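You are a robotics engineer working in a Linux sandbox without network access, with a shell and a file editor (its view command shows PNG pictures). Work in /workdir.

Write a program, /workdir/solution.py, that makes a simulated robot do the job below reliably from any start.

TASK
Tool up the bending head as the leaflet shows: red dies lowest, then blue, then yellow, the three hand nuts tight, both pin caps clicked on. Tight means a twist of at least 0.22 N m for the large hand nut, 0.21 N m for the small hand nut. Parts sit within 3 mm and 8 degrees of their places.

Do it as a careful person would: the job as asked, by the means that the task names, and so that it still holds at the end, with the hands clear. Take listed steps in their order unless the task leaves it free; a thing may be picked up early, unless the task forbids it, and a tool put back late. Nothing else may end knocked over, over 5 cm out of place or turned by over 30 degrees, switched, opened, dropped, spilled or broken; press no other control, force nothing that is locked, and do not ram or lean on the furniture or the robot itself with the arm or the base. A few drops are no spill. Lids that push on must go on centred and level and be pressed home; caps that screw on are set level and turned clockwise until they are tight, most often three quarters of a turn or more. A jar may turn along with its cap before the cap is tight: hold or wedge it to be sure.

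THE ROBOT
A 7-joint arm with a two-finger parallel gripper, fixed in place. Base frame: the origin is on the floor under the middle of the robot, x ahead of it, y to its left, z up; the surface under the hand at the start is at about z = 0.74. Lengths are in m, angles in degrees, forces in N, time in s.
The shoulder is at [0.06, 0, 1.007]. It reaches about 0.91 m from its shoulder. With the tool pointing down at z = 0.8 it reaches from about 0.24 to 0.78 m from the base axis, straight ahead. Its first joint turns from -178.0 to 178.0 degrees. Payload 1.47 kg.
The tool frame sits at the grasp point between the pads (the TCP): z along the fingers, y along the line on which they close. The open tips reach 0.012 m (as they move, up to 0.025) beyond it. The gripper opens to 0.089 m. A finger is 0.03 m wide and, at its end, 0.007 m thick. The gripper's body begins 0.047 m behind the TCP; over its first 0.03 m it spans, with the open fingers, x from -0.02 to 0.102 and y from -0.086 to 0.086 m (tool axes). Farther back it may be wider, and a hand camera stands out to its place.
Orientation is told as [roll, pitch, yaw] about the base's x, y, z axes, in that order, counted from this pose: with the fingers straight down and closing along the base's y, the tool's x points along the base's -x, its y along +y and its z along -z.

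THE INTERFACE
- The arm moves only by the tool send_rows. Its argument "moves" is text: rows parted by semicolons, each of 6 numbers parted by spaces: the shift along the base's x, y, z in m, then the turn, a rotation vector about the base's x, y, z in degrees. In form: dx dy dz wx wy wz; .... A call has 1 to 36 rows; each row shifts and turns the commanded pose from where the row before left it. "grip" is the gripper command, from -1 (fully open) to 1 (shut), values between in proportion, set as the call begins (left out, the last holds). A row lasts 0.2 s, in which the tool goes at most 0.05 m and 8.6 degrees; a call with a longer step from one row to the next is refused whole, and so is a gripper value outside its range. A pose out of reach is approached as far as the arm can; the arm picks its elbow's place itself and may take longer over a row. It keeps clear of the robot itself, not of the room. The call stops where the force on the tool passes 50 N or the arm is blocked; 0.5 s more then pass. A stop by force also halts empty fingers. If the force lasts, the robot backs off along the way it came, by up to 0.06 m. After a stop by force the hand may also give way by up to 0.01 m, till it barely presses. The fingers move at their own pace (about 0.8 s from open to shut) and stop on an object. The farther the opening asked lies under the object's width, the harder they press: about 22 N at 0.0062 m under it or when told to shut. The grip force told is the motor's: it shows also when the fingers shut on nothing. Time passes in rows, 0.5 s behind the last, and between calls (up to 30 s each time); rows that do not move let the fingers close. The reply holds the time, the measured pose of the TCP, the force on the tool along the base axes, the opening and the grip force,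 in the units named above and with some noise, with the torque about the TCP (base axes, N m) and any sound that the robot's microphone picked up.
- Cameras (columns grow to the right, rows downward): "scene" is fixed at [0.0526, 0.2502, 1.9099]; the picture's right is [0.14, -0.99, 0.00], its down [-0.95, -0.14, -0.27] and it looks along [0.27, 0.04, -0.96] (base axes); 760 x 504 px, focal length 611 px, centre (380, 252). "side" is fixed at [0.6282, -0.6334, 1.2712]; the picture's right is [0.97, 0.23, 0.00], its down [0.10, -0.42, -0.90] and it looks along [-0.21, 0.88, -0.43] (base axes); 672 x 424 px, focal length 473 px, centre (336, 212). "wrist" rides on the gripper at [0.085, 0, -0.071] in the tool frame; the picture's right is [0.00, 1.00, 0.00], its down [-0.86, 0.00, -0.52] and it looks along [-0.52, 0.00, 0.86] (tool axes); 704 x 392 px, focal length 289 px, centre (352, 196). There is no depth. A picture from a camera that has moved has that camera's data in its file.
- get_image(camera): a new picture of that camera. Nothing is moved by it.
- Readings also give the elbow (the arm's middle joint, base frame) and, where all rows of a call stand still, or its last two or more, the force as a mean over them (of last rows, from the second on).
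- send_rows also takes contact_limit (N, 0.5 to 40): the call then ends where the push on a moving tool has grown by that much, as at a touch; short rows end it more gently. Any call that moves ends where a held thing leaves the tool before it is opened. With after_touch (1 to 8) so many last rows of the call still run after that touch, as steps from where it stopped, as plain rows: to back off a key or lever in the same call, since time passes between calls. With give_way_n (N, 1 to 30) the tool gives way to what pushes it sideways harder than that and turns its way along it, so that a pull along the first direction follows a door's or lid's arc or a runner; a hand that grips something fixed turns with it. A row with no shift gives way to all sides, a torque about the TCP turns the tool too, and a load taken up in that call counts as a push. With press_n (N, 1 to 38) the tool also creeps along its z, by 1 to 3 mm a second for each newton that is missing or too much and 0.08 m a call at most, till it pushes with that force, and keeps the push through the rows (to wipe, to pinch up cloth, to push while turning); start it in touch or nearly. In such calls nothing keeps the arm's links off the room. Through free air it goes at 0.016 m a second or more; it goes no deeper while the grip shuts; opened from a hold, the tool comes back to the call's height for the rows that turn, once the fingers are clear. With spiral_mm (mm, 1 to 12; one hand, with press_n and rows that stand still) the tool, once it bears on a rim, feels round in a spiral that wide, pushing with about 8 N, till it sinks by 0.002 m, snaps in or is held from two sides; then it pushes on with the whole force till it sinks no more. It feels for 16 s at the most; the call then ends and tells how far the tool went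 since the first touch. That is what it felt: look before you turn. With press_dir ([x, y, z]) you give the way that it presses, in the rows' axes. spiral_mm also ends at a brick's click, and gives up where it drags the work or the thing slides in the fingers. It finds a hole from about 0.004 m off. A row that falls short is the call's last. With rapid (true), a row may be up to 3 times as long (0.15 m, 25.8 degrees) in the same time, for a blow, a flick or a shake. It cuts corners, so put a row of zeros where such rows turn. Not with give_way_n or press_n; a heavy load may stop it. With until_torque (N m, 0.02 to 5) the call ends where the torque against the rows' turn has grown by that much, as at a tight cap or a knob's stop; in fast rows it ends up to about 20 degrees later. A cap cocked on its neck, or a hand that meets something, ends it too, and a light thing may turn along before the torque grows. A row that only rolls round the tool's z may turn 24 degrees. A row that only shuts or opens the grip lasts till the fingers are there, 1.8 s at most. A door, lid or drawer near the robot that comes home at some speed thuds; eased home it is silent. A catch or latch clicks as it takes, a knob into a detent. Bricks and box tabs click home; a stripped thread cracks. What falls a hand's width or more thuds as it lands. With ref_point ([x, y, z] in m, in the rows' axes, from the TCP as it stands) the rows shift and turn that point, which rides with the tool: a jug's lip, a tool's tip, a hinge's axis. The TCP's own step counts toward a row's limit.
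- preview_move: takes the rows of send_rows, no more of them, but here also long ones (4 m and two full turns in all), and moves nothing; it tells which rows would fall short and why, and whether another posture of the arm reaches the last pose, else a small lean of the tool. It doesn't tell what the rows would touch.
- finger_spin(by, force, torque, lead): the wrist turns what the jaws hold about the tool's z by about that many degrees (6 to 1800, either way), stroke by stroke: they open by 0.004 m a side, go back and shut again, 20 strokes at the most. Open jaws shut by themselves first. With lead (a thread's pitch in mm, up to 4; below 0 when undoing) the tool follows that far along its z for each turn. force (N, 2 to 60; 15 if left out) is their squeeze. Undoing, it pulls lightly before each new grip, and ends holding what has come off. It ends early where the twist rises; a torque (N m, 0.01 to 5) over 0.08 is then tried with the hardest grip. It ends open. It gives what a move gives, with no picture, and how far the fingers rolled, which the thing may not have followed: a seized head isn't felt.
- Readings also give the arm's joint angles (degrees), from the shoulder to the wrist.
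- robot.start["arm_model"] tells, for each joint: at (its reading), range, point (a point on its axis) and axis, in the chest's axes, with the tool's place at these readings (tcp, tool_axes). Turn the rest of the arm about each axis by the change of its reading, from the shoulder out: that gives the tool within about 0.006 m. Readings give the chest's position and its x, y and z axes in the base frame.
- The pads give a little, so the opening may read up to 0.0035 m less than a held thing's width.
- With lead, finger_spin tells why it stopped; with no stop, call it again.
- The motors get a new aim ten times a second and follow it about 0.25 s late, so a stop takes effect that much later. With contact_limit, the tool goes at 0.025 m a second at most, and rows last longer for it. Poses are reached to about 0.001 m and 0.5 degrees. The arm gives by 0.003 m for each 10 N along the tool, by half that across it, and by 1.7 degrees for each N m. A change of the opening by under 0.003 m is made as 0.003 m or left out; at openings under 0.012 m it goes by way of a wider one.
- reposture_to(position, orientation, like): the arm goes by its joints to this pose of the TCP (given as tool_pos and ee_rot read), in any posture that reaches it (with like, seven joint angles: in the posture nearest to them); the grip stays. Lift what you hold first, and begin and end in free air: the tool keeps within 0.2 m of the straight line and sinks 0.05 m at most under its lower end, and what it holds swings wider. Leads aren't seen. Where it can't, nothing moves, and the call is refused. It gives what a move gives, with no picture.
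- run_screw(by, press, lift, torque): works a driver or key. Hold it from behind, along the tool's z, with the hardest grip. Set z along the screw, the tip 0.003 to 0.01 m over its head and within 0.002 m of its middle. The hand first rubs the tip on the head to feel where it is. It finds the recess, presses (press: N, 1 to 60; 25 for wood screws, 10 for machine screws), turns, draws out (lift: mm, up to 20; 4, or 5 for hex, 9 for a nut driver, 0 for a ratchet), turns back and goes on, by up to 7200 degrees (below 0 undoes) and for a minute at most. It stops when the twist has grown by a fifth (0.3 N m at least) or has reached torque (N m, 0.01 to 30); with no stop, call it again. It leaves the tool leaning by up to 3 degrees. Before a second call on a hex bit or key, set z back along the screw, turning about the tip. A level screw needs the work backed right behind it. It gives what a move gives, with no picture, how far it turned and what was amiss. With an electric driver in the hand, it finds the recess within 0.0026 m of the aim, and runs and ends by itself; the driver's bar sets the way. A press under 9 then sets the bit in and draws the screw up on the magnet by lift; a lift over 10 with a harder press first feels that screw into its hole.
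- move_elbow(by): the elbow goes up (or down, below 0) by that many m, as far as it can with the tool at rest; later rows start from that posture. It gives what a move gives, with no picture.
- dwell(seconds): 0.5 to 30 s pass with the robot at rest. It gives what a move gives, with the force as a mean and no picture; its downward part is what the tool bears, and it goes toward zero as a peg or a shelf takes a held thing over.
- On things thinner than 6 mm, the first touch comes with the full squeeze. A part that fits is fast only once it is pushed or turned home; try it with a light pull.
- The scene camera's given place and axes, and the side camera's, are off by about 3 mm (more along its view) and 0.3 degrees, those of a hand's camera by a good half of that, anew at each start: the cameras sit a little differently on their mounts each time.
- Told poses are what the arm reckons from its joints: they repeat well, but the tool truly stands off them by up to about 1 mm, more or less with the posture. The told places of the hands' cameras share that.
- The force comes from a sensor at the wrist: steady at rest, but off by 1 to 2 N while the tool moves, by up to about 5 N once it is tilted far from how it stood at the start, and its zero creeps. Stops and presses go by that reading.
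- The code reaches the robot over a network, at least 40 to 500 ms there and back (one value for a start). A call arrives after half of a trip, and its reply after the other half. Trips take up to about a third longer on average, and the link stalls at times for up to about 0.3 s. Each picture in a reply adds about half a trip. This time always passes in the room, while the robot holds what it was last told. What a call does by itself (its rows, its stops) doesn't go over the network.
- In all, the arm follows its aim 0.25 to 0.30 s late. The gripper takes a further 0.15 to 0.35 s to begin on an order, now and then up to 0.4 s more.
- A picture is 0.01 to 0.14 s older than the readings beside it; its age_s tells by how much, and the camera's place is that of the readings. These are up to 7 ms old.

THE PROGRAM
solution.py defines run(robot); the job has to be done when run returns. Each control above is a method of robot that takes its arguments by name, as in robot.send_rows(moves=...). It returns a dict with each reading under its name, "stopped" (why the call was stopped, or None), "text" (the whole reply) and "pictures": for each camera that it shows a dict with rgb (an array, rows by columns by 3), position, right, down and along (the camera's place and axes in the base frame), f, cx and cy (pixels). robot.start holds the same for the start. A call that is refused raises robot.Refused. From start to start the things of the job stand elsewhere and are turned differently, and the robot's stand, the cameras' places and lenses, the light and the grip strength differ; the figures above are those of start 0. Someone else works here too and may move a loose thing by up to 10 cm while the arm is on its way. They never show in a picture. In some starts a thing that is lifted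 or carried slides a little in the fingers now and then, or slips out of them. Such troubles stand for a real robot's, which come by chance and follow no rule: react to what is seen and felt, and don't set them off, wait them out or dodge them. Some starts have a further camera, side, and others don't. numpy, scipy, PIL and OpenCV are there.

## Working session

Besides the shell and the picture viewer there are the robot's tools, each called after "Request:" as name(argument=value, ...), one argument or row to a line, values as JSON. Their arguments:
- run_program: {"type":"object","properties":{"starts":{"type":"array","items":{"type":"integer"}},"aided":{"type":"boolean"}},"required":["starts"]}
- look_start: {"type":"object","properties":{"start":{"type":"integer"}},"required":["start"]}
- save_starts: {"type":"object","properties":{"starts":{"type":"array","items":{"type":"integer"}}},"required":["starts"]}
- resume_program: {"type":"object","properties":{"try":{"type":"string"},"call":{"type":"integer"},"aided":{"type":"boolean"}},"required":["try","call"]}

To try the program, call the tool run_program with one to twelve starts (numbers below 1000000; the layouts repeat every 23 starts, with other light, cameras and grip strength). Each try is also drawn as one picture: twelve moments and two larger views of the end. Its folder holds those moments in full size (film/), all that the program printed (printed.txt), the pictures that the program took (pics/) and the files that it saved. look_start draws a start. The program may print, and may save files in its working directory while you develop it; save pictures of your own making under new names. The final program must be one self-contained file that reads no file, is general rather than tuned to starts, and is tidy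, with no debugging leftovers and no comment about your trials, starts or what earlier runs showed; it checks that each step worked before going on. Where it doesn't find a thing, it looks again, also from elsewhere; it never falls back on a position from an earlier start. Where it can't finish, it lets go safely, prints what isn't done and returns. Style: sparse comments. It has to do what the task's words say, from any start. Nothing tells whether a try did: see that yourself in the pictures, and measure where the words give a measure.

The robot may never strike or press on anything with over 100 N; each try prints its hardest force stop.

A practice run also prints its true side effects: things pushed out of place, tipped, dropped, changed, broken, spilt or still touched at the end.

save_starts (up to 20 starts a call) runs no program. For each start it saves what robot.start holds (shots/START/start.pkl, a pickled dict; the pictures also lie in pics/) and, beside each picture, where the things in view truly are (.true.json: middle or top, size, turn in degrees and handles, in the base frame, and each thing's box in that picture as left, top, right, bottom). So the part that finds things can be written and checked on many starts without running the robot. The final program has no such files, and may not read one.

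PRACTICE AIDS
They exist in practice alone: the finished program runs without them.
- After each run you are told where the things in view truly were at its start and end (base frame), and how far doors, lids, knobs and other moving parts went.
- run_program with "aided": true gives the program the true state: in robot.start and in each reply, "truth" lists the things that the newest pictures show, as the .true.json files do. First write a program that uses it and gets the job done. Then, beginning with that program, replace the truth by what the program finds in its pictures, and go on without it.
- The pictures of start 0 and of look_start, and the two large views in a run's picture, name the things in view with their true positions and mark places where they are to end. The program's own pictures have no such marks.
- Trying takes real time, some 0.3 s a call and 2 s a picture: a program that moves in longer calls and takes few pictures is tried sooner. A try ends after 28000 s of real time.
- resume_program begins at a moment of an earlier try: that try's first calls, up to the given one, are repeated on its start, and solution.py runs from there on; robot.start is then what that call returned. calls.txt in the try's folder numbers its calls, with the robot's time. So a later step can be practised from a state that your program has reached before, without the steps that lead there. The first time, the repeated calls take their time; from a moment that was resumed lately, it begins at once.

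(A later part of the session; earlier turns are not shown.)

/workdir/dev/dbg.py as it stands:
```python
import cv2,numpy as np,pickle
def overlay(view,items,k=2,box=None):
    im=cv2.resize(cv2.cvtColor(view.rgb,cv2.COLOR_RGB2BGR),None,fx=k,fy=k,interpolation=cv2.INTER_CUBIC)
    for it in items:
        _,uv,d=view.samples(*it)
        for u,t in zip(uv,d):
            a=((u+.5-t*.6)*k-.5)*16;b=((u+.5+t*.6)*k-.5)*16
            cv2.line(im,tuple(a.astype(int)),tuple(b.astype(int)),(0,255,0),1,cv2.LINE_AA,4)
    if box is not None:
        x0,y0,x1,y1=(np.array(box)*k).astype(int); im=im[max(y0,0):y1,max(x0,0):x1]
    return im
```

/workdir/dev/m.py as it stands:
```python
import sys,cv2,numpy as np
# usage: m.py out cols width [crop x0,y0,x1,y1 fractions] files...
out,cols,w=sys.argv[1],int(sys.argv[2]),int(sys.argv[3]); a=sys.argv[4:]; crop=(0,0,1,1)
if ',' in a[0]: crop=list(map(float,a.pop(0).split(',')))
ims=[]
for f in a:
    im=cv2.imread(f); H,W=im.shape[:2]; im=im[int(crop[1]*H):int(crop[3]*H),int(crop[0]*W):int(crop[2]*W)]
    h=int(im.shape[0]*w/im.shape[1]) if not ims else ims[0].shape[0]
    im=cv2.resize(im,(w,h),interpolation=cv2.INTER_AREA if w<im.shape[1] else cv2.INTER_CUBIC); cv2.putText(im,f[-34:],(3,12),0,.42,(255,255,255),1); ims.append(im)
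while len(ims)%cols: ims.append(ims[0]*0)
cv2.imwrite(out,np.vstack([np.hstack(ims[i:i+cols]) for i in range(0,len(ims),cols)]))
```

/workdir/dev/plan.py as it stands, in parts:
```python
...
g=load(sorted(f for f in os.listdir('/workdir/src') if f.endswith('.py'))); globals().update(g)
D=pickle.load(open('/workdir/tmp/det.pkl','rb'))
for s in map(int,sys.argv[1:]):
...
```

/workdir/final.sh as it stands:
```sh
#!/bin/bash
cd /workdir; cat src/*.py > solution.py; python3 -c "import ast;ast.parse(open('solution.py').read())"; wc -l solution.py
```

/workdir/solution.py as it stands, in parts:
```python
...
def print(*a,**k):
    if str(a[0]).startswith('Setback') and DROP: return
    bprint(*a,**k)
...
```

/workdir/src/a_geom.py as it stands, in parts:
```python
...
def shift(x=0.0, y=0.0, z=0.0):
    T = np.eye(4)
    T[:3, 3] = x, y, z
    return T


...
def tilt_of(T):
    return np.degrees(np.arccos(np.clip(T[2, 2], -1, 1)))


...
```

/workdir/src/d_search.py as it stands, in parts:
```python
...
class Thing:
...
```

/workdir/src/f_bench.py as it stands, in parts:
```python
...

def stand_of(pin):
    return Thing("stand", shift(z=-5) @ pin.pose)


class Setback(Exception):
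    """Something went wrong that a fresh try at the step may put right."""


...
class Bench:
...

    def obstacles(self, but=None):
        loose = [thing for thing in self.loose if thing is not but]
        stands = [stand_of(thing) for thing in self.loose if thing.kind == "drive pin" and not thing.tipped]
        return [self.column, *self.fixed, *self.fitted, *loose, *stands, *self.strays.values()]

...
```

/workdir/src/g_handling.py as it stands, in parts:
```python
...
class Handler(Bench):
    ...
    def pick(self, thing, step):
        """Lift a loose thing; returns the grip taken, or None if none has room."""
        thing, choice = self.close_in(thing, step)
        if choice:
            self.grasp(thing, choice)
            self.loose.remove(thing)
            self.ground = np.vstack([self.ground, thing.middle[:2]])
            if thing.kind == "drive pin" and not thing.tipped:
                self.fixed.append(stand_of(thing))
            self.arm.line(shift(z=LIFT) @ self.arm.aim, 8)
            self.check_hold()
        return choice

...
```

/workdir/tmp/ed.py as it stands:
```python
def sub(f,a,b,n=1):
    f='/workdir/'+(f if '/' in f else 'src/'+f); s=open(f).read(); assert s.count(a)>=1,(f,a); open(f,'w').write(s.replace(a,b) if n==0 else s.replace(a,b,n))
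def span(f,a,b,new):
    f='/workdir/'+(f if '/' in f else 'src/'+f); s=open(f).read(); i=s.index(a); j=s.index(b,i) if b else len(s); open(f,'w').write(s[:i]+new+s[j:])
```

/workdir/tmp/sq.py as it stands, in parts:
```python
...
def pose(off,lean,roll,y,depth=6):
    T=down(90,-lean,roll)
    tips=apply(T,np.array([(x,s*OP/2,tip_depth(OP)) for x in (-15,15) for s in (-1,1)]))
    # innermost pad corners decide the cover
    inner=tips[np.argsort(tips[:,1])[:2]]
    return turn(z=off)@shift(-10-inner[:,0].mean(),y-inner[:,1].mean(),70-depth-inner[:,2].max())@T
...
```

```bash
cd /workdir; cat > tmp/e1.py <<'E'
import sys; sys.path.insert(0,'/workdir/tmp')
from ed import *
sub('f_bench.py','''def stand_of(pin):
    return Thing("stand", shift(z=-5) @ pin.pose)
''','''def stands(things):
    """An upright drive pin is stuck in a block."""
    return [Thing("stand", shift(z=-5) @ thing.pose) for thing in things
            if thing.kind == "drive pin" and tilt_of(thing.pose) < 10]
''')
sub('f_bench.py','''        stands = [stand_of(thing) for thing in self.loose if thing.kind == "drive pin" and not thing.tipped]
''','')
sub('f_bench.py','*loose, *stands, *self','*loose, *stands(self.loose), *self')
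sub('g_handling.py','''            if thing.kind == "drive pin" and not thing.tipped:
                self.fixed.append(stand_of(thing))
''','''            self.fixed += stands([thing])
''')
E
python3 tmp/e1.py; grep -n "stand" src/*.py | grep -v "stand_off\|stand_down\|STANDOFF"; grep -n "def tilt_of" -A3 src/a_geom.py; cat dev/plan.py | head -40
```

```text
src/a_geom.py:439:               "stand": post_shape(36, 36), "column": post_shape(90, 400),
src/f_bench.py:12:def stands(things):
src/f_bench.py:14:    return [Thing("stand", shift(z=-5) @ thing.pose) for thing in things
src/f_bench.py:51:        return [self.column, *self.fixed, *self.fitted, *loose, *stands(self.loose), *self.strays.values()]
src/f_bench.py:198:            others = [other for other in self.obstacles() if other.kind != "stand" or thing.kind != "drive pin"]
src/f_bench.py:214:                if thing.kind != "stand" and gap(place[None], [thing]) < 100 and thing.score > 0.75 * (thing in self.loose)]
src/g_handling.py:138:            self.fixed += stands([thing])
81:def tilt_of(T):
82-    return np.degrees(np.arccos(np.clip(T[2, 2], -1, 1)))
83-
84-
import sys,os; sys.path.insert(0,'/workdir/dev')
from data import *
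g=load(sorted(f for f in os.listdir('/workdir/src') if f.endswith('.py'))); globals().update(g)
D=pickle.load(open('/workdir/tmp/det.pkl','rb'))
for s in map(int,sys.argv[1:]):
    st=start(s); j=Job(type('R',(),dict(start=st))); d=[Thing(*x) for x in D[s] if x[0]!='stand']
    if not d or d[0].kind!='head':
        dd=pickle.load(open('/workdir/runs/%s/state_0.pkl'%{3:'015_start3',5:'019_start5',10:'019_start10'}[s],'rb'))[0]; d=[Thing(*v[1:]) for v in dd['fixed']+dd['loose']]
    j.head=d[0]; j.fixed=d[:2]; TP=truth_poses(truth(s),g)
    j.loose=[Thing(k,T) for k,T in TP.items()]
    for t in sorted(d,key=lambda t:-t.score):
        if t.kind in('pin cap','large hand nut') and t.score>.8 and j.on_bench(t.middle) and not any(overlap(t,o) or np.linalg.norm(t.middle-o.middle)<25 for o in j.obstacles()): j.loose.append(t)
    j.ground=np.array([t.middle[:2] for t in j.loose]); line=''; t0=time.time()
    for step in j.steps:
        c=[t for t in j.loose if t.kind==step.kind]; nm=''.join(w[0] for w in step.kind.split())
        if c:
            t=c[0]; ch=j.choose_grip(t,step)
            if not ch:
                line+=' %s:NONE(r%.0f yaw%.0f at %s)'%(nm,np.hypot(*(t.middle-SHOULDER)[:2]),wrap(yaw_of(t.pose)-bearing(t.middle-SHOULDER)),apply(inv(j.head.pose),t.middle)[:2].round())
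            elif ch.stops or ch.grip.cost>45 or ch.opening-ch.grip.width<10:
                p=to_polar(ch.tool); line+=' %s:%s r%.0f c%.0f lean%.0f sp%.0f'%(nm,'F' if ch.stops else 'D',p[1],ch.grip.cost,np.hypot(*p[4:]),ch.opening-ch.grip.width)+(' sk%d'%ch.grip.skew if ch.grip.skew else '')+(' roll%.0f'%np.degrees(np.arcsin(ch.tool[2,1])) if abs(ch.tool[2,1])>.05 else '')+(' TAB' if 'bend' in t.kind and ch.grip.width<50 else '')
            if s==0 and ch and not ch.stops: line+=' %s short %d'%(nm,j.fitting(step,inv(ch.grip.pose),ch.grip.width)[1])
            j.loose.remove(t)
            if ch and ch.stops:
                j.held=Thing(t.kind,inv(ch.grip.pose)); j.width=ch.grip.width; j.arm.aim=shift(z=44)@ch.tool
                pl=j.choose_grip(j.choose_placing(step)[0],step,110); j.held=None
                line+='' if pl else ' %s->NOPLACE'%nm
            if t.kind=='drive pin': j.fixed.append(Thing('stand',t.pose))
        j.fitted.append(Thing(step.kind,j.head.pose@step.seat))
    print(s,line,'%.1fs'%(time.time()-t0),flush=True)
```

```bash
cd /workdir; cat > tmp/e1.py <<'E'
import sys; sys.path.insert(0,'/workdir/tmp')
from ed import *
span('f_bench.py','def stands(things):','class Setback','')
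sub('f_bench.py','''    def obstacles(self, but=None):
''','''    def stands(self, things):
        """A drive pin that is upright on the bench is stuck in a block."""
        return [Thing("stand", shift(z=-5) @ thing.pose) for thing in things
                if thing.kind == "drive pin" and tilt_of(thing.pose) < 10 and thing.pose[2, 3] < self.table + 20]

    def obstacles(self, but=None):
''')
sub('f_bench.py','*stands(self.loose)','*self.stands(self.loose)')
sub('g_handling.py','stands([thing])','self.stands([thing])')
E
python3 tmp/e1.py; sed -n 1,22p src/f_bench.py; python3 tmp/fitchk.py 025_start24 | cut -c1-400; timeout 300 python3 dev/plan.py 1 2; ./final.sh; python3 -m pyflakes solution.py 2>&1 | head; wc -l solution.py; awk 'length>125' solution.py | wc -l
```

```text
# ---------------------------------------------------------------- looking and moving

LIFT = 44.0
SURE = 0.7
PATIENCE_S = 1200
MIDDLE = 0, -70, 0
STATIONS = (-380, 100), (-380, -130), (0, -190), (380, -130), (380, 100), (0, 130)


class Setback(Exception):
    """Something went wrong that a fresh try at the step may put right."""


class Failure(Exception):
    """The job cannot go on."""


class Bench:
    """What is known of the bench, and moves that keep clear of it."""

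025_start24 rbd:30/2.8|30/2.8 bbd:4/2.8|4/2.8 ybd:0/7.4|0/7.4 dp:0/3.9|0/3.9 rcd:16/2.1|0/3.0 bcd:0/3.0|0/3.0 ycd:0/3.0|0/3.0 rwd:22/1.1|22/1.1 bwd:0/1.9|0/1.9 ywd:0/8.0|0/8.0 rpd:14/1.4|14/1.4 bpd:0/7.2|0/7.2 ypd:0/7.8|0/7.8 pc:0/6.3|0/6.3 pc:0/6.3|0/6.3 shn:0/15.0|0/15.0 tb:0/2.4|0/2.4 lhn:0/13.9|0/13.9 lhn:0/16.0|0/16.0
1  ybd:F r733 c24 lean10 sp12 ycd:F r811 c54 lean40 sp12 bwd:F r379 c40 lean10 sp12 21.3s
2  ybd:F r743 c24 lean10 sp12 bcd:F r656 c21 lean0 sp12 rpd:F r814 c45 lean30 sp12 bpd:F r757 c58 lean13 sp12 roll9 pc:F r736 c45 lean10 sp7 tb:F r723 c42 lean10 sp12 10.7s
2046 solution.py
python3.13: No module named pyflakes
2046 solution.py
0
```

Request:
run_program(
  starts=[57,58,59,60,61,62,63,64,65,66,67,68],
)

```text
start 57: the program ran to its end; ended at 1629 s after 550 calls; force stops 0; side effects: none; picture: runs/036_start57/film.png
truly, at the start (base frame, m): large bend die middle [0.435, 0.391, 0.755], turned -83.0 degrees; medium bend die middle [0.317, 0.64, 0.753], turned 135.0 degrees; small bend die middle [0.626, 0.423, 0.751], turned -77.0 degrees; large clamp die middle [0.621, 0.621, 0.755], turned 50.0 degrees; medium clamp die middle [0.529, 0.381, 0.753], turned 45.0 degrees; small clamp die middle [0.534, 0.632, 0.751], turned 47.0 degrees; large wiper die middle [0.493, 0.013, 0.755], turned 55.0 degrees; medium wiper die middle [0.396, 0.0, 0.753], turned 1.0 degrees; small wiper die middle [0.663, -0.055, 0.751], turned 44.0 degrees; large pressure die middle [0.505, -0.197, 0.755], turned -127.0 degrees; medium pressure die middle [0.678, -0.161, 0.753], turned 28.0 degrees; small pressure die middle [0.379, -0.259, 0.751], turned 149.0 degrees; drive pin middle [0.525, 0.487, 0.799], turned 24.0 degrees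; tie bar middle [0.359, -0.102, 0.748], turned 138.0 degrees; small hand nut middle [0.258, -0.07, 0.754], turned -173.0 degrees; large hand nut middle [0.342, 0.295, 0.754], turned 21.0 degrees
truly, at the end (base frame, m): large bend die middle [0.508, 0.2, 0.795], turned -89.0 degrees; medium bend die middle [0.508, 0.2, 0.823], turned -90.0 degrees; small bend die middle [0.508, 0.2, 0.847], turned -90.0 degrees; large clamp die middle [0.523, 0.259, 0.795], turned -89.0 degrees; medium clamp die middle [0.523, 0.26, 0.823], turned -90.0 degrees; small clamp die middle [0.523, 0.259, 0.847], turned -90.0 degrees; large wiper die middle [0.488, 0.15, 0.795], turned -90.0 degrees; medium wiper die middle [0.488, 0.151, 0.823], turned -90.0 degrees; small wiper die middle [0.488, 0.15, 0.847], turned -90.0 degrees; large pressure die middle [0.43, 0.16, 0.795], turned -89.0 degrees; medium pressure die middle [0.43, 0.161, 0.823], turned -90.0 degrees; small pressure die middle [0.43, 0.16, 0.847], turned -90.0 degrees; drive pin middle [0.533, 0.203, 0.826], turned 25.0 degrees; tie bar middle [0.528, 0.163, 0.866], turned 126.0 degrees; small hand nut middle [0.493, 0.136, 0.871], turned 168.0 degrees; large hand nut middle [0.5, 0.2, 0.888], turned 7.0 degrees
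Setback: the move was stopped: stopped in row 7: the held thing left the tool; the commanded pose is now the measured one.
Setback: the move was stopped: stopped in row 10: the held thing left the tool; the commanded pose is now the measured one.
Setback: the yellow wiper die was not gripped.
The small hand nut is tight at 0.39 N m.
The large hand nut is tight at 0.44 N m.
The large hand nut is tight at 0.47 N m.
The bending head is tooled up.

start 58: the program ran to its end; ended at 1473 s after 511 calls; force stops 0; side effects: none; picture: runs/036_start58/film.png
truly, at the start (base frame, m): large bend die middle [0.204, 0.625, 0.755], turned 172.0 degrees; medium bend die middle [0.276, 0.292, 0.753], turned 55.0 degrees; small bend die middle [0.31, 0.543, 0.751], turned -73.0 degrees; large clamp die middle [0.153, 0.349, 0.755], turned -116.0 degrees; medium clamp die middle [0.323, 0.679, 0.753], turned 35.0 degrees; small clamp die middle [0.095, 0.44, 0.751], turned 72.0 degrees; large wiper die middle [0.629, -0.042, 0.755], turned 139.0 degrees; medium wiper die middle [0.719, 0.326, 0.753], turned -20.0 degrees; small wiper die middle [0.423, 0.163, 0.751], turned -132.0 degrees; large pressure die middle [0.486, 0.034, 0.755], turned 53.0 degrees; medium pressure die middle [0.8, 0.19, 0.753], turned -80.0 degrees; small pressure die middle [0.573, 0.118, 0.751], turned 75.0 degrees; drive pin middle [0.065, 0.535, 0.799], turned 50.0 degrees; tie bar middle [0.502, 0.249, 0.748], turned 74.0 degrees; small hand nut middle [0.46, 0.465, 0.754], turned -128.0 degrees; large hand nut middle [0.305, 0.184, 0.754], turned -13.0 degrees
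truly, at the end (base frame, m): large bend die middle [0.395, 0.394, 0.795], turned -45.0 degrees; medium bend die middle [0.395, 0.394, 0.823], turned -45.0 degrees; small bend die middle [0.395, 0.395, 0.847], turned -45.0 degrees; large clamp die middle [0.364, 0.447, 0.795], turned -45.0 degrees; medium clamp die middle [0.364, 0.447, 0.823], turned -45.0 degrees; small clamp die middle [0.364, 0.447, 0.847], turned -45.0 degrees; large wiper die middle [0.416, 0.345, 0.795], turned -45.0 degrees; medium wiper die middle [0.416, 0.346, 0.823], turned -45.0 degrees; small wiper die middle [0.416, 0.345, 0.847], turned -45.0 degrees; large pressure die middle [0.368, 0.311, 0.795], turned -45.0 degrees; medium pressure die middle [0.368, 0.311, 0.823], turned -45.0 degrees; small pressure die middle [0.368, 0.311, 0.847], turned -45.0 degrees; drive pin middle [0.41, 0.415, 0.826], turned 5.0 degrees; tie bar middle [0.436, 0.382, 0.866], turned -9.0 degrees; small hand nut middle [0.429, 0.339, 0.871], turned 157.0 degrees; large hand nut middle [0.389, 0.389, 0.888], turned -10.0 degrees
Setback: the blue pressure die was not gripped.
The small hand nut is tight at 0.36 N m.
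The large hand nut is tight at 0.47 N m.
The large hand nut is tight at 0.54 N m.
The bending head is tooled up.

start 59: the program ran to its end; ended at 1507 s after 528 calls; force stops 0; side effects: none; picture: runs/036_start59/film.png
truly, at the start (base frame, m): large bend die middle [0.688, 0.293, 0.755], turned -51.0 degrees; medium bend die middle [0.374, 0.29, 0.753], turned -55.0 degrees; small bend die middle [0.596, 0.377, 0.751], turned -101.0 degrees; large clamp die middle [0.43, 0.475, 0.755], turned -120.0 degrees; medium clamp die middle [0.477, 0.638, 0.753], turned 75.0 degrees; small clamp die middle [0.346, 0.555, 0.751], turned -135.0 degrees; large wiper die middle [0.924, -0.054, 0.755], turned 162.0 degrees; medium wiper die middle [0.669, -0.222, 0.753], turned 99.0 degrees; small wiper die middle [0.586, 0.005, 0.751], turned -126.0 degrees; large pressure die middle [0.711, 0.118, 0.755], turned -1.0 degrees; medium pressure die middle [0.84, 0.04, 0.753], turned -139.0 degrees; small pressure die middle [0.764, -0.092, 0.751], turned -109.0 degrees; drive pin middle [0.3, 0.4, 0.799], turned 50.0 degrees; tie bar middle [0.865, 0.138, 0.748], turned -54.0 degrees; small hand nut middle [0.702, -0.017, 0.754], turned 92.0 degrees; large hand nut middle [0.157, 0.323, 0.754], turned -83.0 degrees
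truly, at the end (base frame, m): large bend die middle [0.571, 0.218, 0.795], turned -45.0 degrees; medium bend die middle [0.571, 0.218, 0.823], turned -45.0 degrees; small bend die middle [0.572, 0.218, 0.847], turned -45.0 degrees; large clamp die middle [0.54, 0.269, 0.795], turned -45.0 degrees; medium clamp die middle [0.54, 0.27, 0.823], turned -45.0 degrees; small clamp die middle [0.541, 0.27, 0.847], turned -45.0 degrees; large wiper die middle [0.592, 0.168, 0.795], turned -45.0 degrees; medium wiper die middle [0.593, 0.169, 0.823], turned -45.0 degrees; small wiper die middle [0.593, 0.168, 0.847], turned -45.0 degrees; large pressure die middle [0.544, 0.134, 0.795], turned -45.0 degrees; medium pressure die middle [0.545, 0.134, 0.823], turned -45.0 degrees; small pressure die middle [0.545, 0.134, 0.847], turned -45.0 degrees; drive pin middle [0.587, 0.237, 0.826], turned 5.0 degrees; tie bar middle [0.612, 0.205, 0.866], turned -9.0 degrees; small hand nut middle [0.606, 0.162, 0.871], turned 32.0 degrees; large hand nut middle [0.566, 0.212, 0.887], turned -130.0 degrees
The small hand nut is tight at 0.35 N m.
The large hand nut is tight at 0.36 N m.
The large hand nut is tight at 0.45 N m.
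The bending head is tooled up.

start 60: the program ran to its end; ended at 1571 s after 547 calls; force stops 0; side effects: none; picture: runs/036_start60/film.png
truly, at the start (base frame, m): large bend die middle [0.634, 0.171, 0.755], turned -26.0 degrees; medium bend die middle [0.316, 0.386, 0.753], turned -112.0 degrees; small bend die middle [0.461, 0.313, 0.751], turned -113.0 degrees; large clamp die middle [0.674, 0.386, 0.755], turned -42.0 degrees; medium clamp die middle [0.345, 0.527, 0.753], turned 5.0 degrees; small clamp die middle [0.476, 0.411, 0.751], turned 138.0 degrees; large wiper die middle [0.307, 0.0, 0.755], turned 164.0 degrees; medium wiper die middle [0.605, -0.044, 0.753], turned -114.0 degrees; small wiper die middle [0.307, -0.204, 0.751], turned 27.0 degrees; large pressure die middle [0.416, -0.215, 0.755], turned 149.0 degrees; medium pressure die middle [0.331, -0.105, 0.753], turned -174.0 degrees; small pressure die middle [0.469, -0.088, 0.751], turned 40.0 degrees; drive pin middle [0.468, 0.501, 0.799], turned -13.0 degrees; tie bar middle [0.607, -0.161, 0.748], turned 130.0 degrees; small hand nut middle [0.364, 0.173, 0.754], turned 39.0 degrees; large hand nut middle [0.327, 0.085, 0.754], turned 139.0 degrees
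truly, at the end (base frame, m): large bend die middle [0.508, 0.1, 0.795], turned -90.0 degrees; medium bend die middle [0.508, 0.1, 0.823], turned -90.0 degrees; small bend die middle [0.508, 0.1, 0.847], turned -90.0 degrees; large clamp die middle [0.523, 0.159, 0.795], turned -90.0 degrees; medium clamp die middle [0.524, 0.159, 0.823], turned -90.0 degrees; small clamp die middle [0.523, 0.159, 0.847], turned -90.0 degrees; large wiper die middle [0.488, 0.051, 0.795], turned -89.0 degrees; medium wiper die middle [0.488, 0.051, 0.823], turned -90.0 degrees; small wiper die middle [0.488, 0.05, 0.847], turned -90.0 degrees; large pressure die middle [0.43, 0.06, 0.795], turned -90.0 degrees; medium pressure die middle [0.43, 0.06, 0.823], turned -90.0 degrees; small pressure die middle [0.43, 0.06, 0.847], turned -90.0 degrees; drive pin middle [0.533, 0.103, 0.826], turned -43.0 degrees; tie bar middle [0.528, 0.063, 0.866], turned 126.0 degrees; small hand nut middle [0.493, 0.036, 0.871], turned -11.0 degrees; large hand nut middle [0.555, 0.025, 0.888], turned 65.0 degrees
Setback: the red clamp die is not on its seat.
Setback: the red wiper die was not gripped.
Setback: the move was stopped: stopped in row 7: the held thing left the tool; the commanded pose is now the measured one.
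The small hand nut is tight at 0.43 N m.
The large hand nut is tight at 0.40 N m.
The large hand nut is tight at 0.48 N m.
The bending head is tooled up.

start 61: the program ran to its end; ended at 1432 s after 470 calls; force stops 0; side effects: none; picture: runs/036_start61/film.png
truly, at the start (base frame, m): large bend die middle [0.241, 0.518, 0.755], turned -40.0 degrees; medium bend die middle [0.064, 0.552, 0.753], turned 34.0 degrees; small bend die middle [-0.032, 0.707, 0.751], turned 82.0 degrees; large clamp die middle [0.203, 0.643, 0.755], turned -141.0 degrees; medium clamp die middle [0.174, 0.41, 0.753], turned -103.0 degrees; small clamp die middle [-0.003, 0.475, 0.751], turned 41.0 degrees; large wiper die middle [0.602, 0.219, 0.755], turned -82.0 degrees; medium wiper die middle [0.536, 0.497, 0.753], turned -50.0 degrees; small wiper die middle [0.634, -0.002, 0.751], turned -2.0 degrees; large pressure die middle [0.47, 0.222, 0.755], turned -78.0 degrees; medium pressure die middle [0.568, 0.318, 0.753], turned 46.0 degrees; small pressure die middle [0.526, 0.066, 0.751], turned 70.0 degrees; drive pin middle [0.179, 0.74, 0.799], turned 23.0 degrees; tie bar middle [0.743, 0.24, 0.748], turned 17.0 degrees; small hand nut middle [0.244, 0.23, 0.754], turned 157.0 degrees; large hand nut middle [0.38, 0.186, 0.754], turned 148.0 degrees
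truly, at the end (base frame, m): large bend die middle [0.394, 0.395, 0.795], turned -45.0 degrees; medium bend die middle [0.394, 0.394, 0.823], turned -44.0 degrees; small bend die middle [0.395, 0.394, 0.847], turned -45.0 degrees; large clamp die middle [0.363, 0.447, 0.795], turned -45.0 degrees; medium clamp die middle [0.363, 0.447, 0.823], turned -45.0 degrees; small clamp die middle [0.363, 0.446, 0.847], turned -45.0 degrees; large wiper die middle [0.415, 0.346, 0.795], turned -46.0 degrees; medium wiper die middle [0.416, 0.346, 0.823], turned -45.0 degrees; small wiper die middle [0.416, 0.345, 0.847], turned -45.0 degrees; large pressure die middle [0.368, 0.311, 0.795], turned -44.0 degrees; medium pressure die middle [0.368, 0.311, 0.823], turned -45.0 degrees; small pressure die middle [0.368, 0.312, 0.847], turned -45.0 degrees; drive pin middle [0.41, 0.415, 0.826], turned 7.0 degrees; tie bar middle [0.435, 0.382, 0.866], turned 171.0 degrees; small hand nut middle [0.429, 0.339, 0.871], turned 94.0 degrees; large hand nut middle [0.389, 0.389, 0.887], turned 169.0 degrees
The small hand nut is tight at 0.34 N m.
The large hand nut is tight at 0.37 N m.
The large hand nut is tight at 0.48 N m.
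The bending head is tooled up.

start 62: the program ran to its end; ended at 1688 s after 558 calls; force stops 0; side effects: none; picture: runs/036_start62/film.png
truly, at the start (base frame, m): large bend die middle [0.333, 0.488, 0.755], turned 174.0 degrees; medium bend die middle [0.219, 0.361, 0.753], turned -65.0 degrees; small bend die middle [0.593, 0.443, 0.751], turned 163.0 degrees; large clamp die middle [0.173, 0.497, 0.755], turned -79.0 degrees; medium clamp die middle [0.329, 0.258, 0.753], turned 79.0 degrees; small clamp die middle [0.387, 0.701, 0.751], turned 65.0 degrees; large wiper die middle [0.812, 0.174, 0.755], turned 124.0 degrees; medium wiper die middle [0.803, 0.346, 0.753], turned -58.0 degrees; small wiper die middle [0.56, 0.104, 0.751], turned 74.0 degrees; large pressure die middle [0.61, -0.084, 0.755], turned -55.0 degrees; medium pressure die middle [0.675, -0.022, 0.753], turned 55.0 degrees; small pressure die middle [0.767, 0.052, 0.751], turned -164.0 degrees; drive pin middle [0.259, 0.609, 0.799], turned 53.0 degrees; tie bar middle [0.682, 0.206, 0.748], turned -75.0 degrees; small hand nut middle [0.397, 0.288, 0.754], turned 9.0 degrees; large hand nut middle [0.493, 0.149, 0.754], turned -168.0 degrees
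truly, at the end (base frame, m): large bend die middle [0.536, 0.324, 0.795], turned -45.0 degrees; medium bend die middle [0.536, 0.324, 0.823], turned -45.0 degrees; small bend die middle [0.536, 0.324, 0.847], turned -45.0 degrees; large clamp die middle [0.505, 0.377, 0.795], turned -45.0 degrees; medium clamp die middle [0.504, 0.376, 0.823], turned -45.0 degrees; small clamp die middle [0.505, 0.377, 0.847], turned -45.0 degrees; large wiper die middle [0.557, 0.274, 0.795], turned -45.0 degrees; medium wiper die middle [0.557, 0.275, 0.823], turned -45.0 degrees; small wiper die middle [0.556, 0.275, 0.847], turned -45.0 degrees; large pressure die middle [0.509, 0.24, 0.795], turned -44.0 degrees; medium pressure die middle [0.509, 0.241, 0.823], turned -45.0 degrees; small pressure die middle [0.509, 0.241, 0.847], turned -45.0 degrees; drive pin middle [0.552, 0.344, 0.826], turned 38.0 degrees; tie bar middle [0.576, 0.311, 0.866], turned -9.0 degrees; small hand nut middle [0.571, 0.268, 0.871], turned 34.0 degrees; large hand nut middle [0.53, 0.318, 0.887], turned 167.0 degrees
Setback: the red clamp die is not on its seat.
The small hand nut is tight at 0.37 N m.
The large hand nut is tight at 0.55 N m.
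The large hand nut is tight at 0.45 N m.
The bending head is tooled up.

start 63: the program ran to its end; ended at 1792 s after 579 calls; force stops 0; side effects: none; picture: runs/036_start63/film.png
truly, at the start (base frame, m): large bend die middle [0.225, 0.432, 0.755], turned -60.0 degrees; medium bend die middle [0.091, 0.398, 0.753], turned -128.0 degrees; small bend die middle [0.524, 0.426, 0.751], turned -172.0 degrees; large clamp die middle [0.032, 0.48, 0.755], turned -45.0 degrees; medium clamp die middle [0.106, 0.56, 0.753], turned -126.0 degrees; small clamp die middle [0.35, 0.553, 0.751], turned -91.0 degrees; large wiper die middle [0.783, 0.232, 0.755], turned -132.0 degrees; medium wiper die middle [0.39, 0.171, 0.753], turned 80.0 degrees; small wiper die middle [0.618, -0.012, 0.751], turned -76.0 degrees; large pressure die middle [0.38, 0.064, 0.755], turned 127.0 degrees; medium pressure die middle [0.648, 0.085, 0.753], turned -73.0 degrees; small pressure die middle [0.87, 0.07, 0.751], turned -106.0 degrees; drive pin middle [0.235, 0.609, 0.799], turned 56.0 degrees; tie bar middle [0.647, 0.3, 0.748], turned -30.0 degrees; small hand nut middle [0.297, 0.23, 0.754], turned -111.0 degrees; large hand nut middle [0.563, 0.16, 0.754], turned -81.0 degrees
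truly, at the end (base frame, m): large bend die middle [0.465, 0.324, 0.795], turned -45.0 degrees; medium bend die middle [0.465, 0.324, 0.823], turned -45.0 degrees; small bend die middle [0.466, 0.324, 0.847], turned -45.0 degrees; large clamp die middle [0.435, 0.376, 0.795], turned -45.0 degrees; medium clamp die middle [0.434, 0.377, 0.823], turned -45.0 degrees; small clamp die middle [0.434, 0.377, 0.847], turned -45.0 degrees; large wiper die middle [0.486, 0.275, 0.795], turned -44.0 degrees; medium wiper die middle [0.486, 0.275, 0.823], turned -45.0 degrees; small wiper die middle [0.486, 0.275, 0.847], turned -45.0 degrees; large pressure die middle [0.438, 0.241, 0.795], turned -45.0 degrees; medium pressure die middle [0.439, 0.241, 0.823], turned -45.0 degrees; small pressure die middle [0.439, 0.241, 0.847], turned -45.0 degrees; drive pin middle [0.481, 0.344, 0.826], turned 41.0 degrees; tie bar middle [0.505, 0.311, 0.866], turned -9.0 degrees; small hand nut middle [0.5, 0.268, 0.871], turned 159.0 degrees; large hand nut middle [0.552, 0.304, 0.888], turned -130.0 degrees
The small hand nut is tight at 0.38 N m.
Setback: the large hand nut slipped out of the hand.
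Setback: the move was stopped: stopped in row 1: the held thing left the tool; the commanded pose is now the measured one.
The large hand nut is tight at 0.42 N m.
The large hand nut is tight at 0.53 N m.
The bending head is tooled up.

start 64: the program ran to its end; ended at 1608 s after 558 calls; force stops 0; side effects: none; picture: runs/036_start64/film.png
truly, at the start (base frame, m): large bend die middle [0.31, 0.331, 0.755], turned -151.0 degrees; medium bend die middle [0.21, 0.518, 0.753], turned -24.0 degrees; small bend die middle [0.146, 0.656, 0.751], turned 39.0 degrees; large clamp die middle [-0.006, 0.652, 0.755], turned -126.0 degrees; medium clamp die middle [0.123, 0.767, 0.753], turned -30.0 degrees; small clamp die middle [0.265, 0.683, 0.751], turned 65.0 degrees; large wiper die middle [0.517, 0.093, 0.755], turned -13.0 degrees; medium wiper die middle [0.495, 0.508, 0.753], turned 99.0 degrees; small wiper die middle [0.437, 0.191, 0.751], turned 155.0 degrees; large pressure die middle [0.689, 0.205, 0.755], turned -30.0 degrees; medium pressure die middle [0.585, 0.14, 0.753], turned -24.0 degrees; small pressure die middle [0.768, 0.333, 0.751], turned 14.0 degrees; drive pin middle [0.08, 0.582, 0.799], turned 29.0 degrees; tie bar middle [0.396, 0.264, 0.748], turned -143.0 degrees; small hand nut middle [0.636, 0.418, 0.754], turned 61.0 degrees; large hand nut middle [0.097, 0.456, 0.754], turned 153.0 degrees
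truly, at the end (base frame, m): large bend die middle [0.395, 0.465, 0.795], turned -45.0 degrees; medium bend die middle [0.395, 0.465, 0.823], turned -45.0 degrees; small bend die middle [0.395, 0.466, 0.847], turned -45.0 degrees; large clamp die middle [0.363, 0.518, 0.795], turned -45.0 degrees; medium clamp die middle [0.364, 0.518, 0.823], turned -45.0 degrees; small clamp die middle [0.363, 0.518, 0.847], turned -45.0 degrees; large wiper die middle [0.416, 0.416, 0.795], turned -44.0 degrees; medium wiper die middle [0.415, 0.416, 0.823], turned -45.0 degrees; small wiper die middle [0.416, 0.416, 0.847], turned -45.0 degrees; large pressure die middle [0.368, 0.382, 0.795], turned -45.0 degrees; medium pressure die middle [0.368, 0.382, 0.823], turned -45.0 degrees; small pressure die middle [0.368, 0.382, 0.847], turned -45.0 degrees; drive pin middle [0.41, 0.486, 0.826], turned -16.0 degrees; tie bar middle [0.435, 0.453, 0.866], turned -9.0 degrees; small hand nut middle [0.429, 0.409, 0.871], turned 91.0 degrees; large hand nut middle [0.389, 0.46, 0.887], turned 106.0 degrees
Setback: the pin cap is not where it was.
The small hand nut is tight at 0.37 N m.
The large hand nut is tight at 0.36 N m.
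The large hand nut is tight at 0.47 N m.
The bending head is tooled up.

start 65: the program ran to its end; ended at 1843 s after 669 calls; force stops 0; side effects: none; picture: runs/036_start65/film.png
truly, at the start (base frame, m): large bend die middle [-0.002, 0.626, 0.755], turned 145.0 degrees; medium bend die middle [0.241, 0.385, 0.753], turned -107.0 degrees; small bend die middle [0.309, 0.285, 0.751], turned -77.0 degrees; large clamp die middle [0.35, 0.696, 0.755], turned -58.0 degrees; medium clamp die middle [0.348, 0.521, 0.753], turned 148.0 degrees; small clamp die middle [0.133, 0.628, 0.751], turned -21.0 degrees; large wiper die middle [0.567, 0.472, 0.755], turned -85.0 degrees; medium wiper die middle [0.681, 0.359, 0.753], turned 17.0 degrees; small wiper die middle [0.663, 0.161, 0.751], turned -33.0 degrees; large pressure die middle [0.556, -0.025, 0.755], turned 115.0 degrees; medium pressure die middle [0.668, 0.007, 0.753], turned 49.0 degrees; small pressure die middle [0.466, 0.092, 0.751], turned 126.0 degrees; drive pin middle [0.239, 0.643, 0.799], turned 16.0 degrees; tie bar middle [0.831, 0.151, 0.748], turned 18.0 degrees; small hand nut middle [0.325, 0.456, 0.754], turned 36.0 degrees; large hand nut middle [0.494, 0.613, 0.754], turned -45.0 degrees
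truly, at the end (base frame, m): large bend die middle [0.466, 0.394, 0.795], turned -45.0 degrees; medium bend die middle [0.466, 0.394, 0.823], turned -45.0 degrees; small bend die middle [0.466, 0.394, 0.847], turned -45.0 degrees; large clamp die middle [0.435, 0.447, 0.795], turned -45.0 degrees; medium clamp die middle [0.435, 0.447, 0.823], turned -45.0 degrees; small clamp die middle [0.434, 0.447, 0.847], turned -45.0 degrees; large wiper die middle [0.486, 0.345, 0.795], turned -44.0 degrees; medium wiper die middle [0.487, 0.345, 0.823], turned -45.0 degrees; small wiper die middle [0.486, 0.345, 0.847], turned -45.0 degrees; large pressure die middle [0.438, 0.311, 0.795], turned -45.0 degrees; medium pressure die middle [0.439, 0.311, 0.823], turned -45.0 degrees; small pressure die middle [0.439, 0.311, 0.847], turned -45.0 degrees; drive pin middle [0.482, 0.414, 0.826], turned 1.0 degrees; tie bar middle [0.506, 0.382, 0.866], turned 171.0 degrees; small hand nut middle [0.5, 0.339, 0.871], turned -21.0 degrees; large hand nut middle [0.552, 0.375, 0.888], turned -127.0 degrees
Setback: the red bend die slipped out of the hand.
Setback: the move was stopped: stopped in row 10: the held thing left the tool; the commanded pose is now the measured one.
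The small hand nut is tight at 0.39 N m.
The large hand nut is tight at 0.39 N m.
The large hand nut is tight at 0.37 N m.
The bending head is tooled up.

start 66: the program ran to its end; ended at 1562 s after 546 calls; force stops 0; side effects: none; picture: runs/036_start66/film.png
truly, at the start (base frame, m): large bend die middle [0.604, 0.221, 0.755], turned 8.0 degrees; medium bend die middle [0.499, 0.28, 0.753], turned 124.0 degrees; small bend die middle [0.719, 0.252, 0.751], turned 37.0 degrees; large clamp die middle [0.381, 0.317, 0.755], turned -160.0 degrees; medium clamp die middle [0.741, 0.383, 0.753], turned 131.0 degrees; small clamp die middle [0.571, 0.514, 0.751], turned 21.0 degrees; large wiper die middle [0.733, 0.005, 0.755], turned 37.0 degrees; medium wiper die middle [0.74, -0.212, 0.753], turned -118.0 degrees; small wiper die middle [0.424, -0.088, 0.751], turned 104.0 degrees; large pressure die middle [0.578, -0.153, 0.755], turned 70.0 degrees; medium pressure die middle [0.48, -0.197, 0.753], turned -136.0 degrees; small pressure die middle [0.615, -0.309, 0.751], turned -99.0 degrees; drive pin middle [0.679, 0.462, 0.799], turned 2.0 degrees; tie bar middle [0.494, -0.434, 0.748], turned 79.0 degrees; small hand nut middle [0.493, -0.328, 0.754], turned 35.0 degrees; large hand nut middle [0.452, 0.034, 0.754], turned 103.0 degrees
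truly, at the end (base frame, m): large bend die middle [0.608, 0.05, 0.795], turned -90.0 degrees; medium bend die middle [0.608, 0.05, 0.823], turned -90.0 degrees; small bend die middle [0.608, 0.05, 0.847], turned -90.0 degrees; large clamp die middle [0.623, 0.11, 0.795], turned -90.0 degrees; medium clamp die middle [0.623, 0.11, 0.823], turned -90.0 degrees; small clamp die middle [0.623, 0.109, 0.847], turned -90.0 degrees; large wiper die middle [0.588, 0.001, 0.795], turned -91.0 degrees; medium wiper die middle [0.588, 0.001, 0.823], turned -90.0 degrees; small wiper die middle [0.588, 0.0, 0.847], turned -90.0 degrees; large pressure die middle [0.53, 0.01, 0.795], turned -89.0 degrees; medium pressure die middle [0.53, 0.01, 0.823], turned -90.0 degrees; small pressure die middle [0.53, 0.01, 0.847], turned -90.0 degrees; drive pin middle [0.633, 0.053, 0.826], turned -27.0 degrees; tie bar middle [0.627, 0.013, 0.866], turned 126.0 degrees; small hand nut middle [0.593, -0.014, 0.871], turned 50.0 degrees; large hand nut middle [0.655, -0.025, 0.888], turned 66.0 degrees
Setback: the yellow bend die slipped out of the hand.
Setback: the small hand nut slipped out of the hand.
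The small hand nut is tight at 0.40 N m.
The large hand nut is tight at 0.41 N m.
The large hand nut is tight at 0.44 N m.
The bending head is tooled up.

start 67: the program ran to its end; ended at 1436 s after 474 calls; force stops 0; side effects: none; picture: runs/036_start67/film.png
truly, at the start (base frame, m): large bend die middle [0.62, 0.349, 0.755], turned -86.0 degrees; medium bend die middle [0.157, 0.349, 0.753], turned -80.0 degrees; small bend die middle [0.252, 0.183, 0.751], turned -7.0 degrees; large clamp die middle [0.31, 0.257, 0.755], turned -90.0 degrees; medium clamp die middle [0.24, 0.401, 0.753], turned 145.0 degrees; small clamp die middle [0.107, 0.574, 0.751], turned 150.0 degrees; large wiper die middle [0.724, -0.137, 0.755], turned 85.0 degrees; medium wiper die middle [0.62, 0.195, 0.753], turned 17.0 degrees; small wiper die middle [0.41, 0.14, 0.751], turned 51.0 degrees; large pressure die middle [0.641, -0.063, 0.755], turned -45.0 degrees; medium pressure die middle [0.84, 0.029, 0.753], turned -102.0 degrees; small pressure die middle [0.676, 0.037, 0.751], turned -41.0 degrees; drive pin middle [0.319, 0.493, 0.799], turned 47.0 degrees; tie bar middle [0.743, 0.113, 0.748], turned -3.0 degrees; small hand nut middle [0.573, 0.06, 0.754], turned -32.0 degrees; large hand nut middle [0.144, 0.476, 0.754], turned 8.0 degrees
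truly, at the end (base frame, m): large bend die middle [0.5, 0.288, 0.795], turned -45.0 degrees; medium bend die middle [0.501, 0.288, 0.823], turned -45.0 degrees; small bend die middle [0.501, 0.289, 0.847], turned -45.0 degrees; large clamp die middle [0.47, 0.341, 0.795], turned -45.0 degrees; medium clamp die middle [0.469, 0.341, 0.823], turned -45.0 degrees; small clamp die middle [0.469, 0.341, 0.847], turned -45.0 degrees; large wiper die middle [0.521, 0.24, 0.795], turned -46.0 degrees; medium wiper die middle [0.522, 0.239, 0.823], turned -45.0 degrees; small wiper die middle [0.522, 0.239, 0.847], turned -45.0 degrees; large pressure die middle [0.474, 0.204, 0.795], turned -45.0 degrees; medium pressure die middle [0.474, 0.205, 0.823], turned -45.0 degrees; small pressure die middle [0.474, 0.205, 0.847], turned -45.0 degrees; drive pin middle [0.517, 0.308, 0.826], turned 32.0 degrees; tie bar middle [0.541, 0.276, 0.866], turned 171.0 degrees; small hand nut middle [0.535, 0.233, 0.871], turned -82.0 degrees; large hand nut middle [0.495, 0.283, 0.887], turned -74.0 degrees
The small hand nut is tight at 0.37 N m.
The large hand nut is tight at 0.45 N m.
The large hand nut is tight at 0.37 N m.
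The bending head is tooled up.

start 68: the program ran to its end; ended at 1441 s after 474 calls; force stops 0; side effects: none; picture: runs/036_start68/film.png
truly, at the start (base frame, m): large bend die middle [0.037, 0.58, 0.755], turned -85.0 degrees; medium bend die middle [0.293, 0.603, 0.753], turned 149.0 degrees; small bend die middle [0.238, 0.686, 0.751], turned -120.0 degrees; large clamp die middle [0.199, 0.555, 0.755], turned 159.0 degrees; medium clamp die middle [0.289, 0.352, 0.753], turned 91.0 degrees; small clamp die middle [0.145, 0.509, 0.751], turned -60.0 degrees; large wiper die middle [0.677, 0.246, 0.755], turned -173.0 degrees; medium wiper die middle [0.564, 0.103, 0.753], turned 32.0 degrees; small wiper die middle [0.626, -0.003, 0.751], turned 50.0 degrees; large pressure die middle [0.419, 0.241, 0.755], turned -167.0 degrees; medium pressure die middle [0.586, 0.292, 0.753], turned 136.0 degrees; small pressure die middle [0.727, 0.114, 0.751], turned 58.0 degrees; drive pin middle [0.165, 0.631, 0.799], turned 39.0 degrees; tie bar middle [0.694, 0.376, 0.748], turned 154.0 degrees; small hand nut middle [0.236, 0.5, 0.754], turned -135.0 degrees; large hand nut middle [0.406, 0.602, 0.754], turned -70.0 degrees
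truly, at the end (base frame, m): large bend die middle [0.43, 0.43, 0.795], turned -45.0 degrees; medium bend die middle [0.43, 0.43, 0.823], turned -45.0 degrees; small bend die middle [0.43, 0.43, 0.847], turned -45.0 degrees; large clamp die middle [0.399, 0.482, 0.795], turned -45.0 degrees; medium clamp die middle [0.398, 0.483, 0.823], turned -45.0 degrees; small clamp die middle [0.399, 0.482, 0.847], turned -45.0 degrees; large wiper die middle [0.451, 0.381, 0.795], turned -45.0 degrees; medium wiper die middle [0.451, 0.381, 0.823], turned -45.0 degrees; small wiper die middle [0.451, 0.381, 0.847], turned -45.0 degrees; large pressure die middle [0.403, 0.347, 0.795], turned -45.0 degrees; medium pressure die middle [0.404, 0.347, 0.823], turned -45.0 degrees; small pressure die middle [0.403, 0.347, 0.847], turned -45.0 degrees; drive pin middle [0.445, 0.45, 0.826], turned 24.0 degrees; tie bar middle [0.471, 0.418, 0.866], turned 171.0 degrees; small hand nut middle [0.465, 0.374, 0.871], turned 157.0 degrees; large hand nut middle [0.424, 0.424, 0.887], turned -73.0 degrees
The small hand nut is tight at 0.35 N m.
The large hand nut is tight at 0.38 N m.
The large hand nut is tight at 0.37 N m.
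The bending head is tooled up.
```

```bash
cd /workdir; cp solution.py tmp/final_v7.py; rm -rf tmp/src_v7; cp -r src tmp/src_v7; ls runs/036_start57/film | tr '\n' ' '; python3 dev/m.py tmp/v1.png 4 440 0.25,0.0,0.75,0.75 $(for s in $(seq 57 68); do ls runs/036_start$s/pics/*_wrist.png | tail -1; done); python3 -c "
import cv2; print(cv2.imread('/workdir/runs/036_start57/film.png').shape)"
```

```text
00_0s.png 01_40s.png 02_100s.png 03_156s.png 04_229s.png 05_363s.png 06_505s.png 07_774s.png 08_914s.png 09_1084s.png 10_1412s.png 11_1629s.png (1000, 1280, 3)
```

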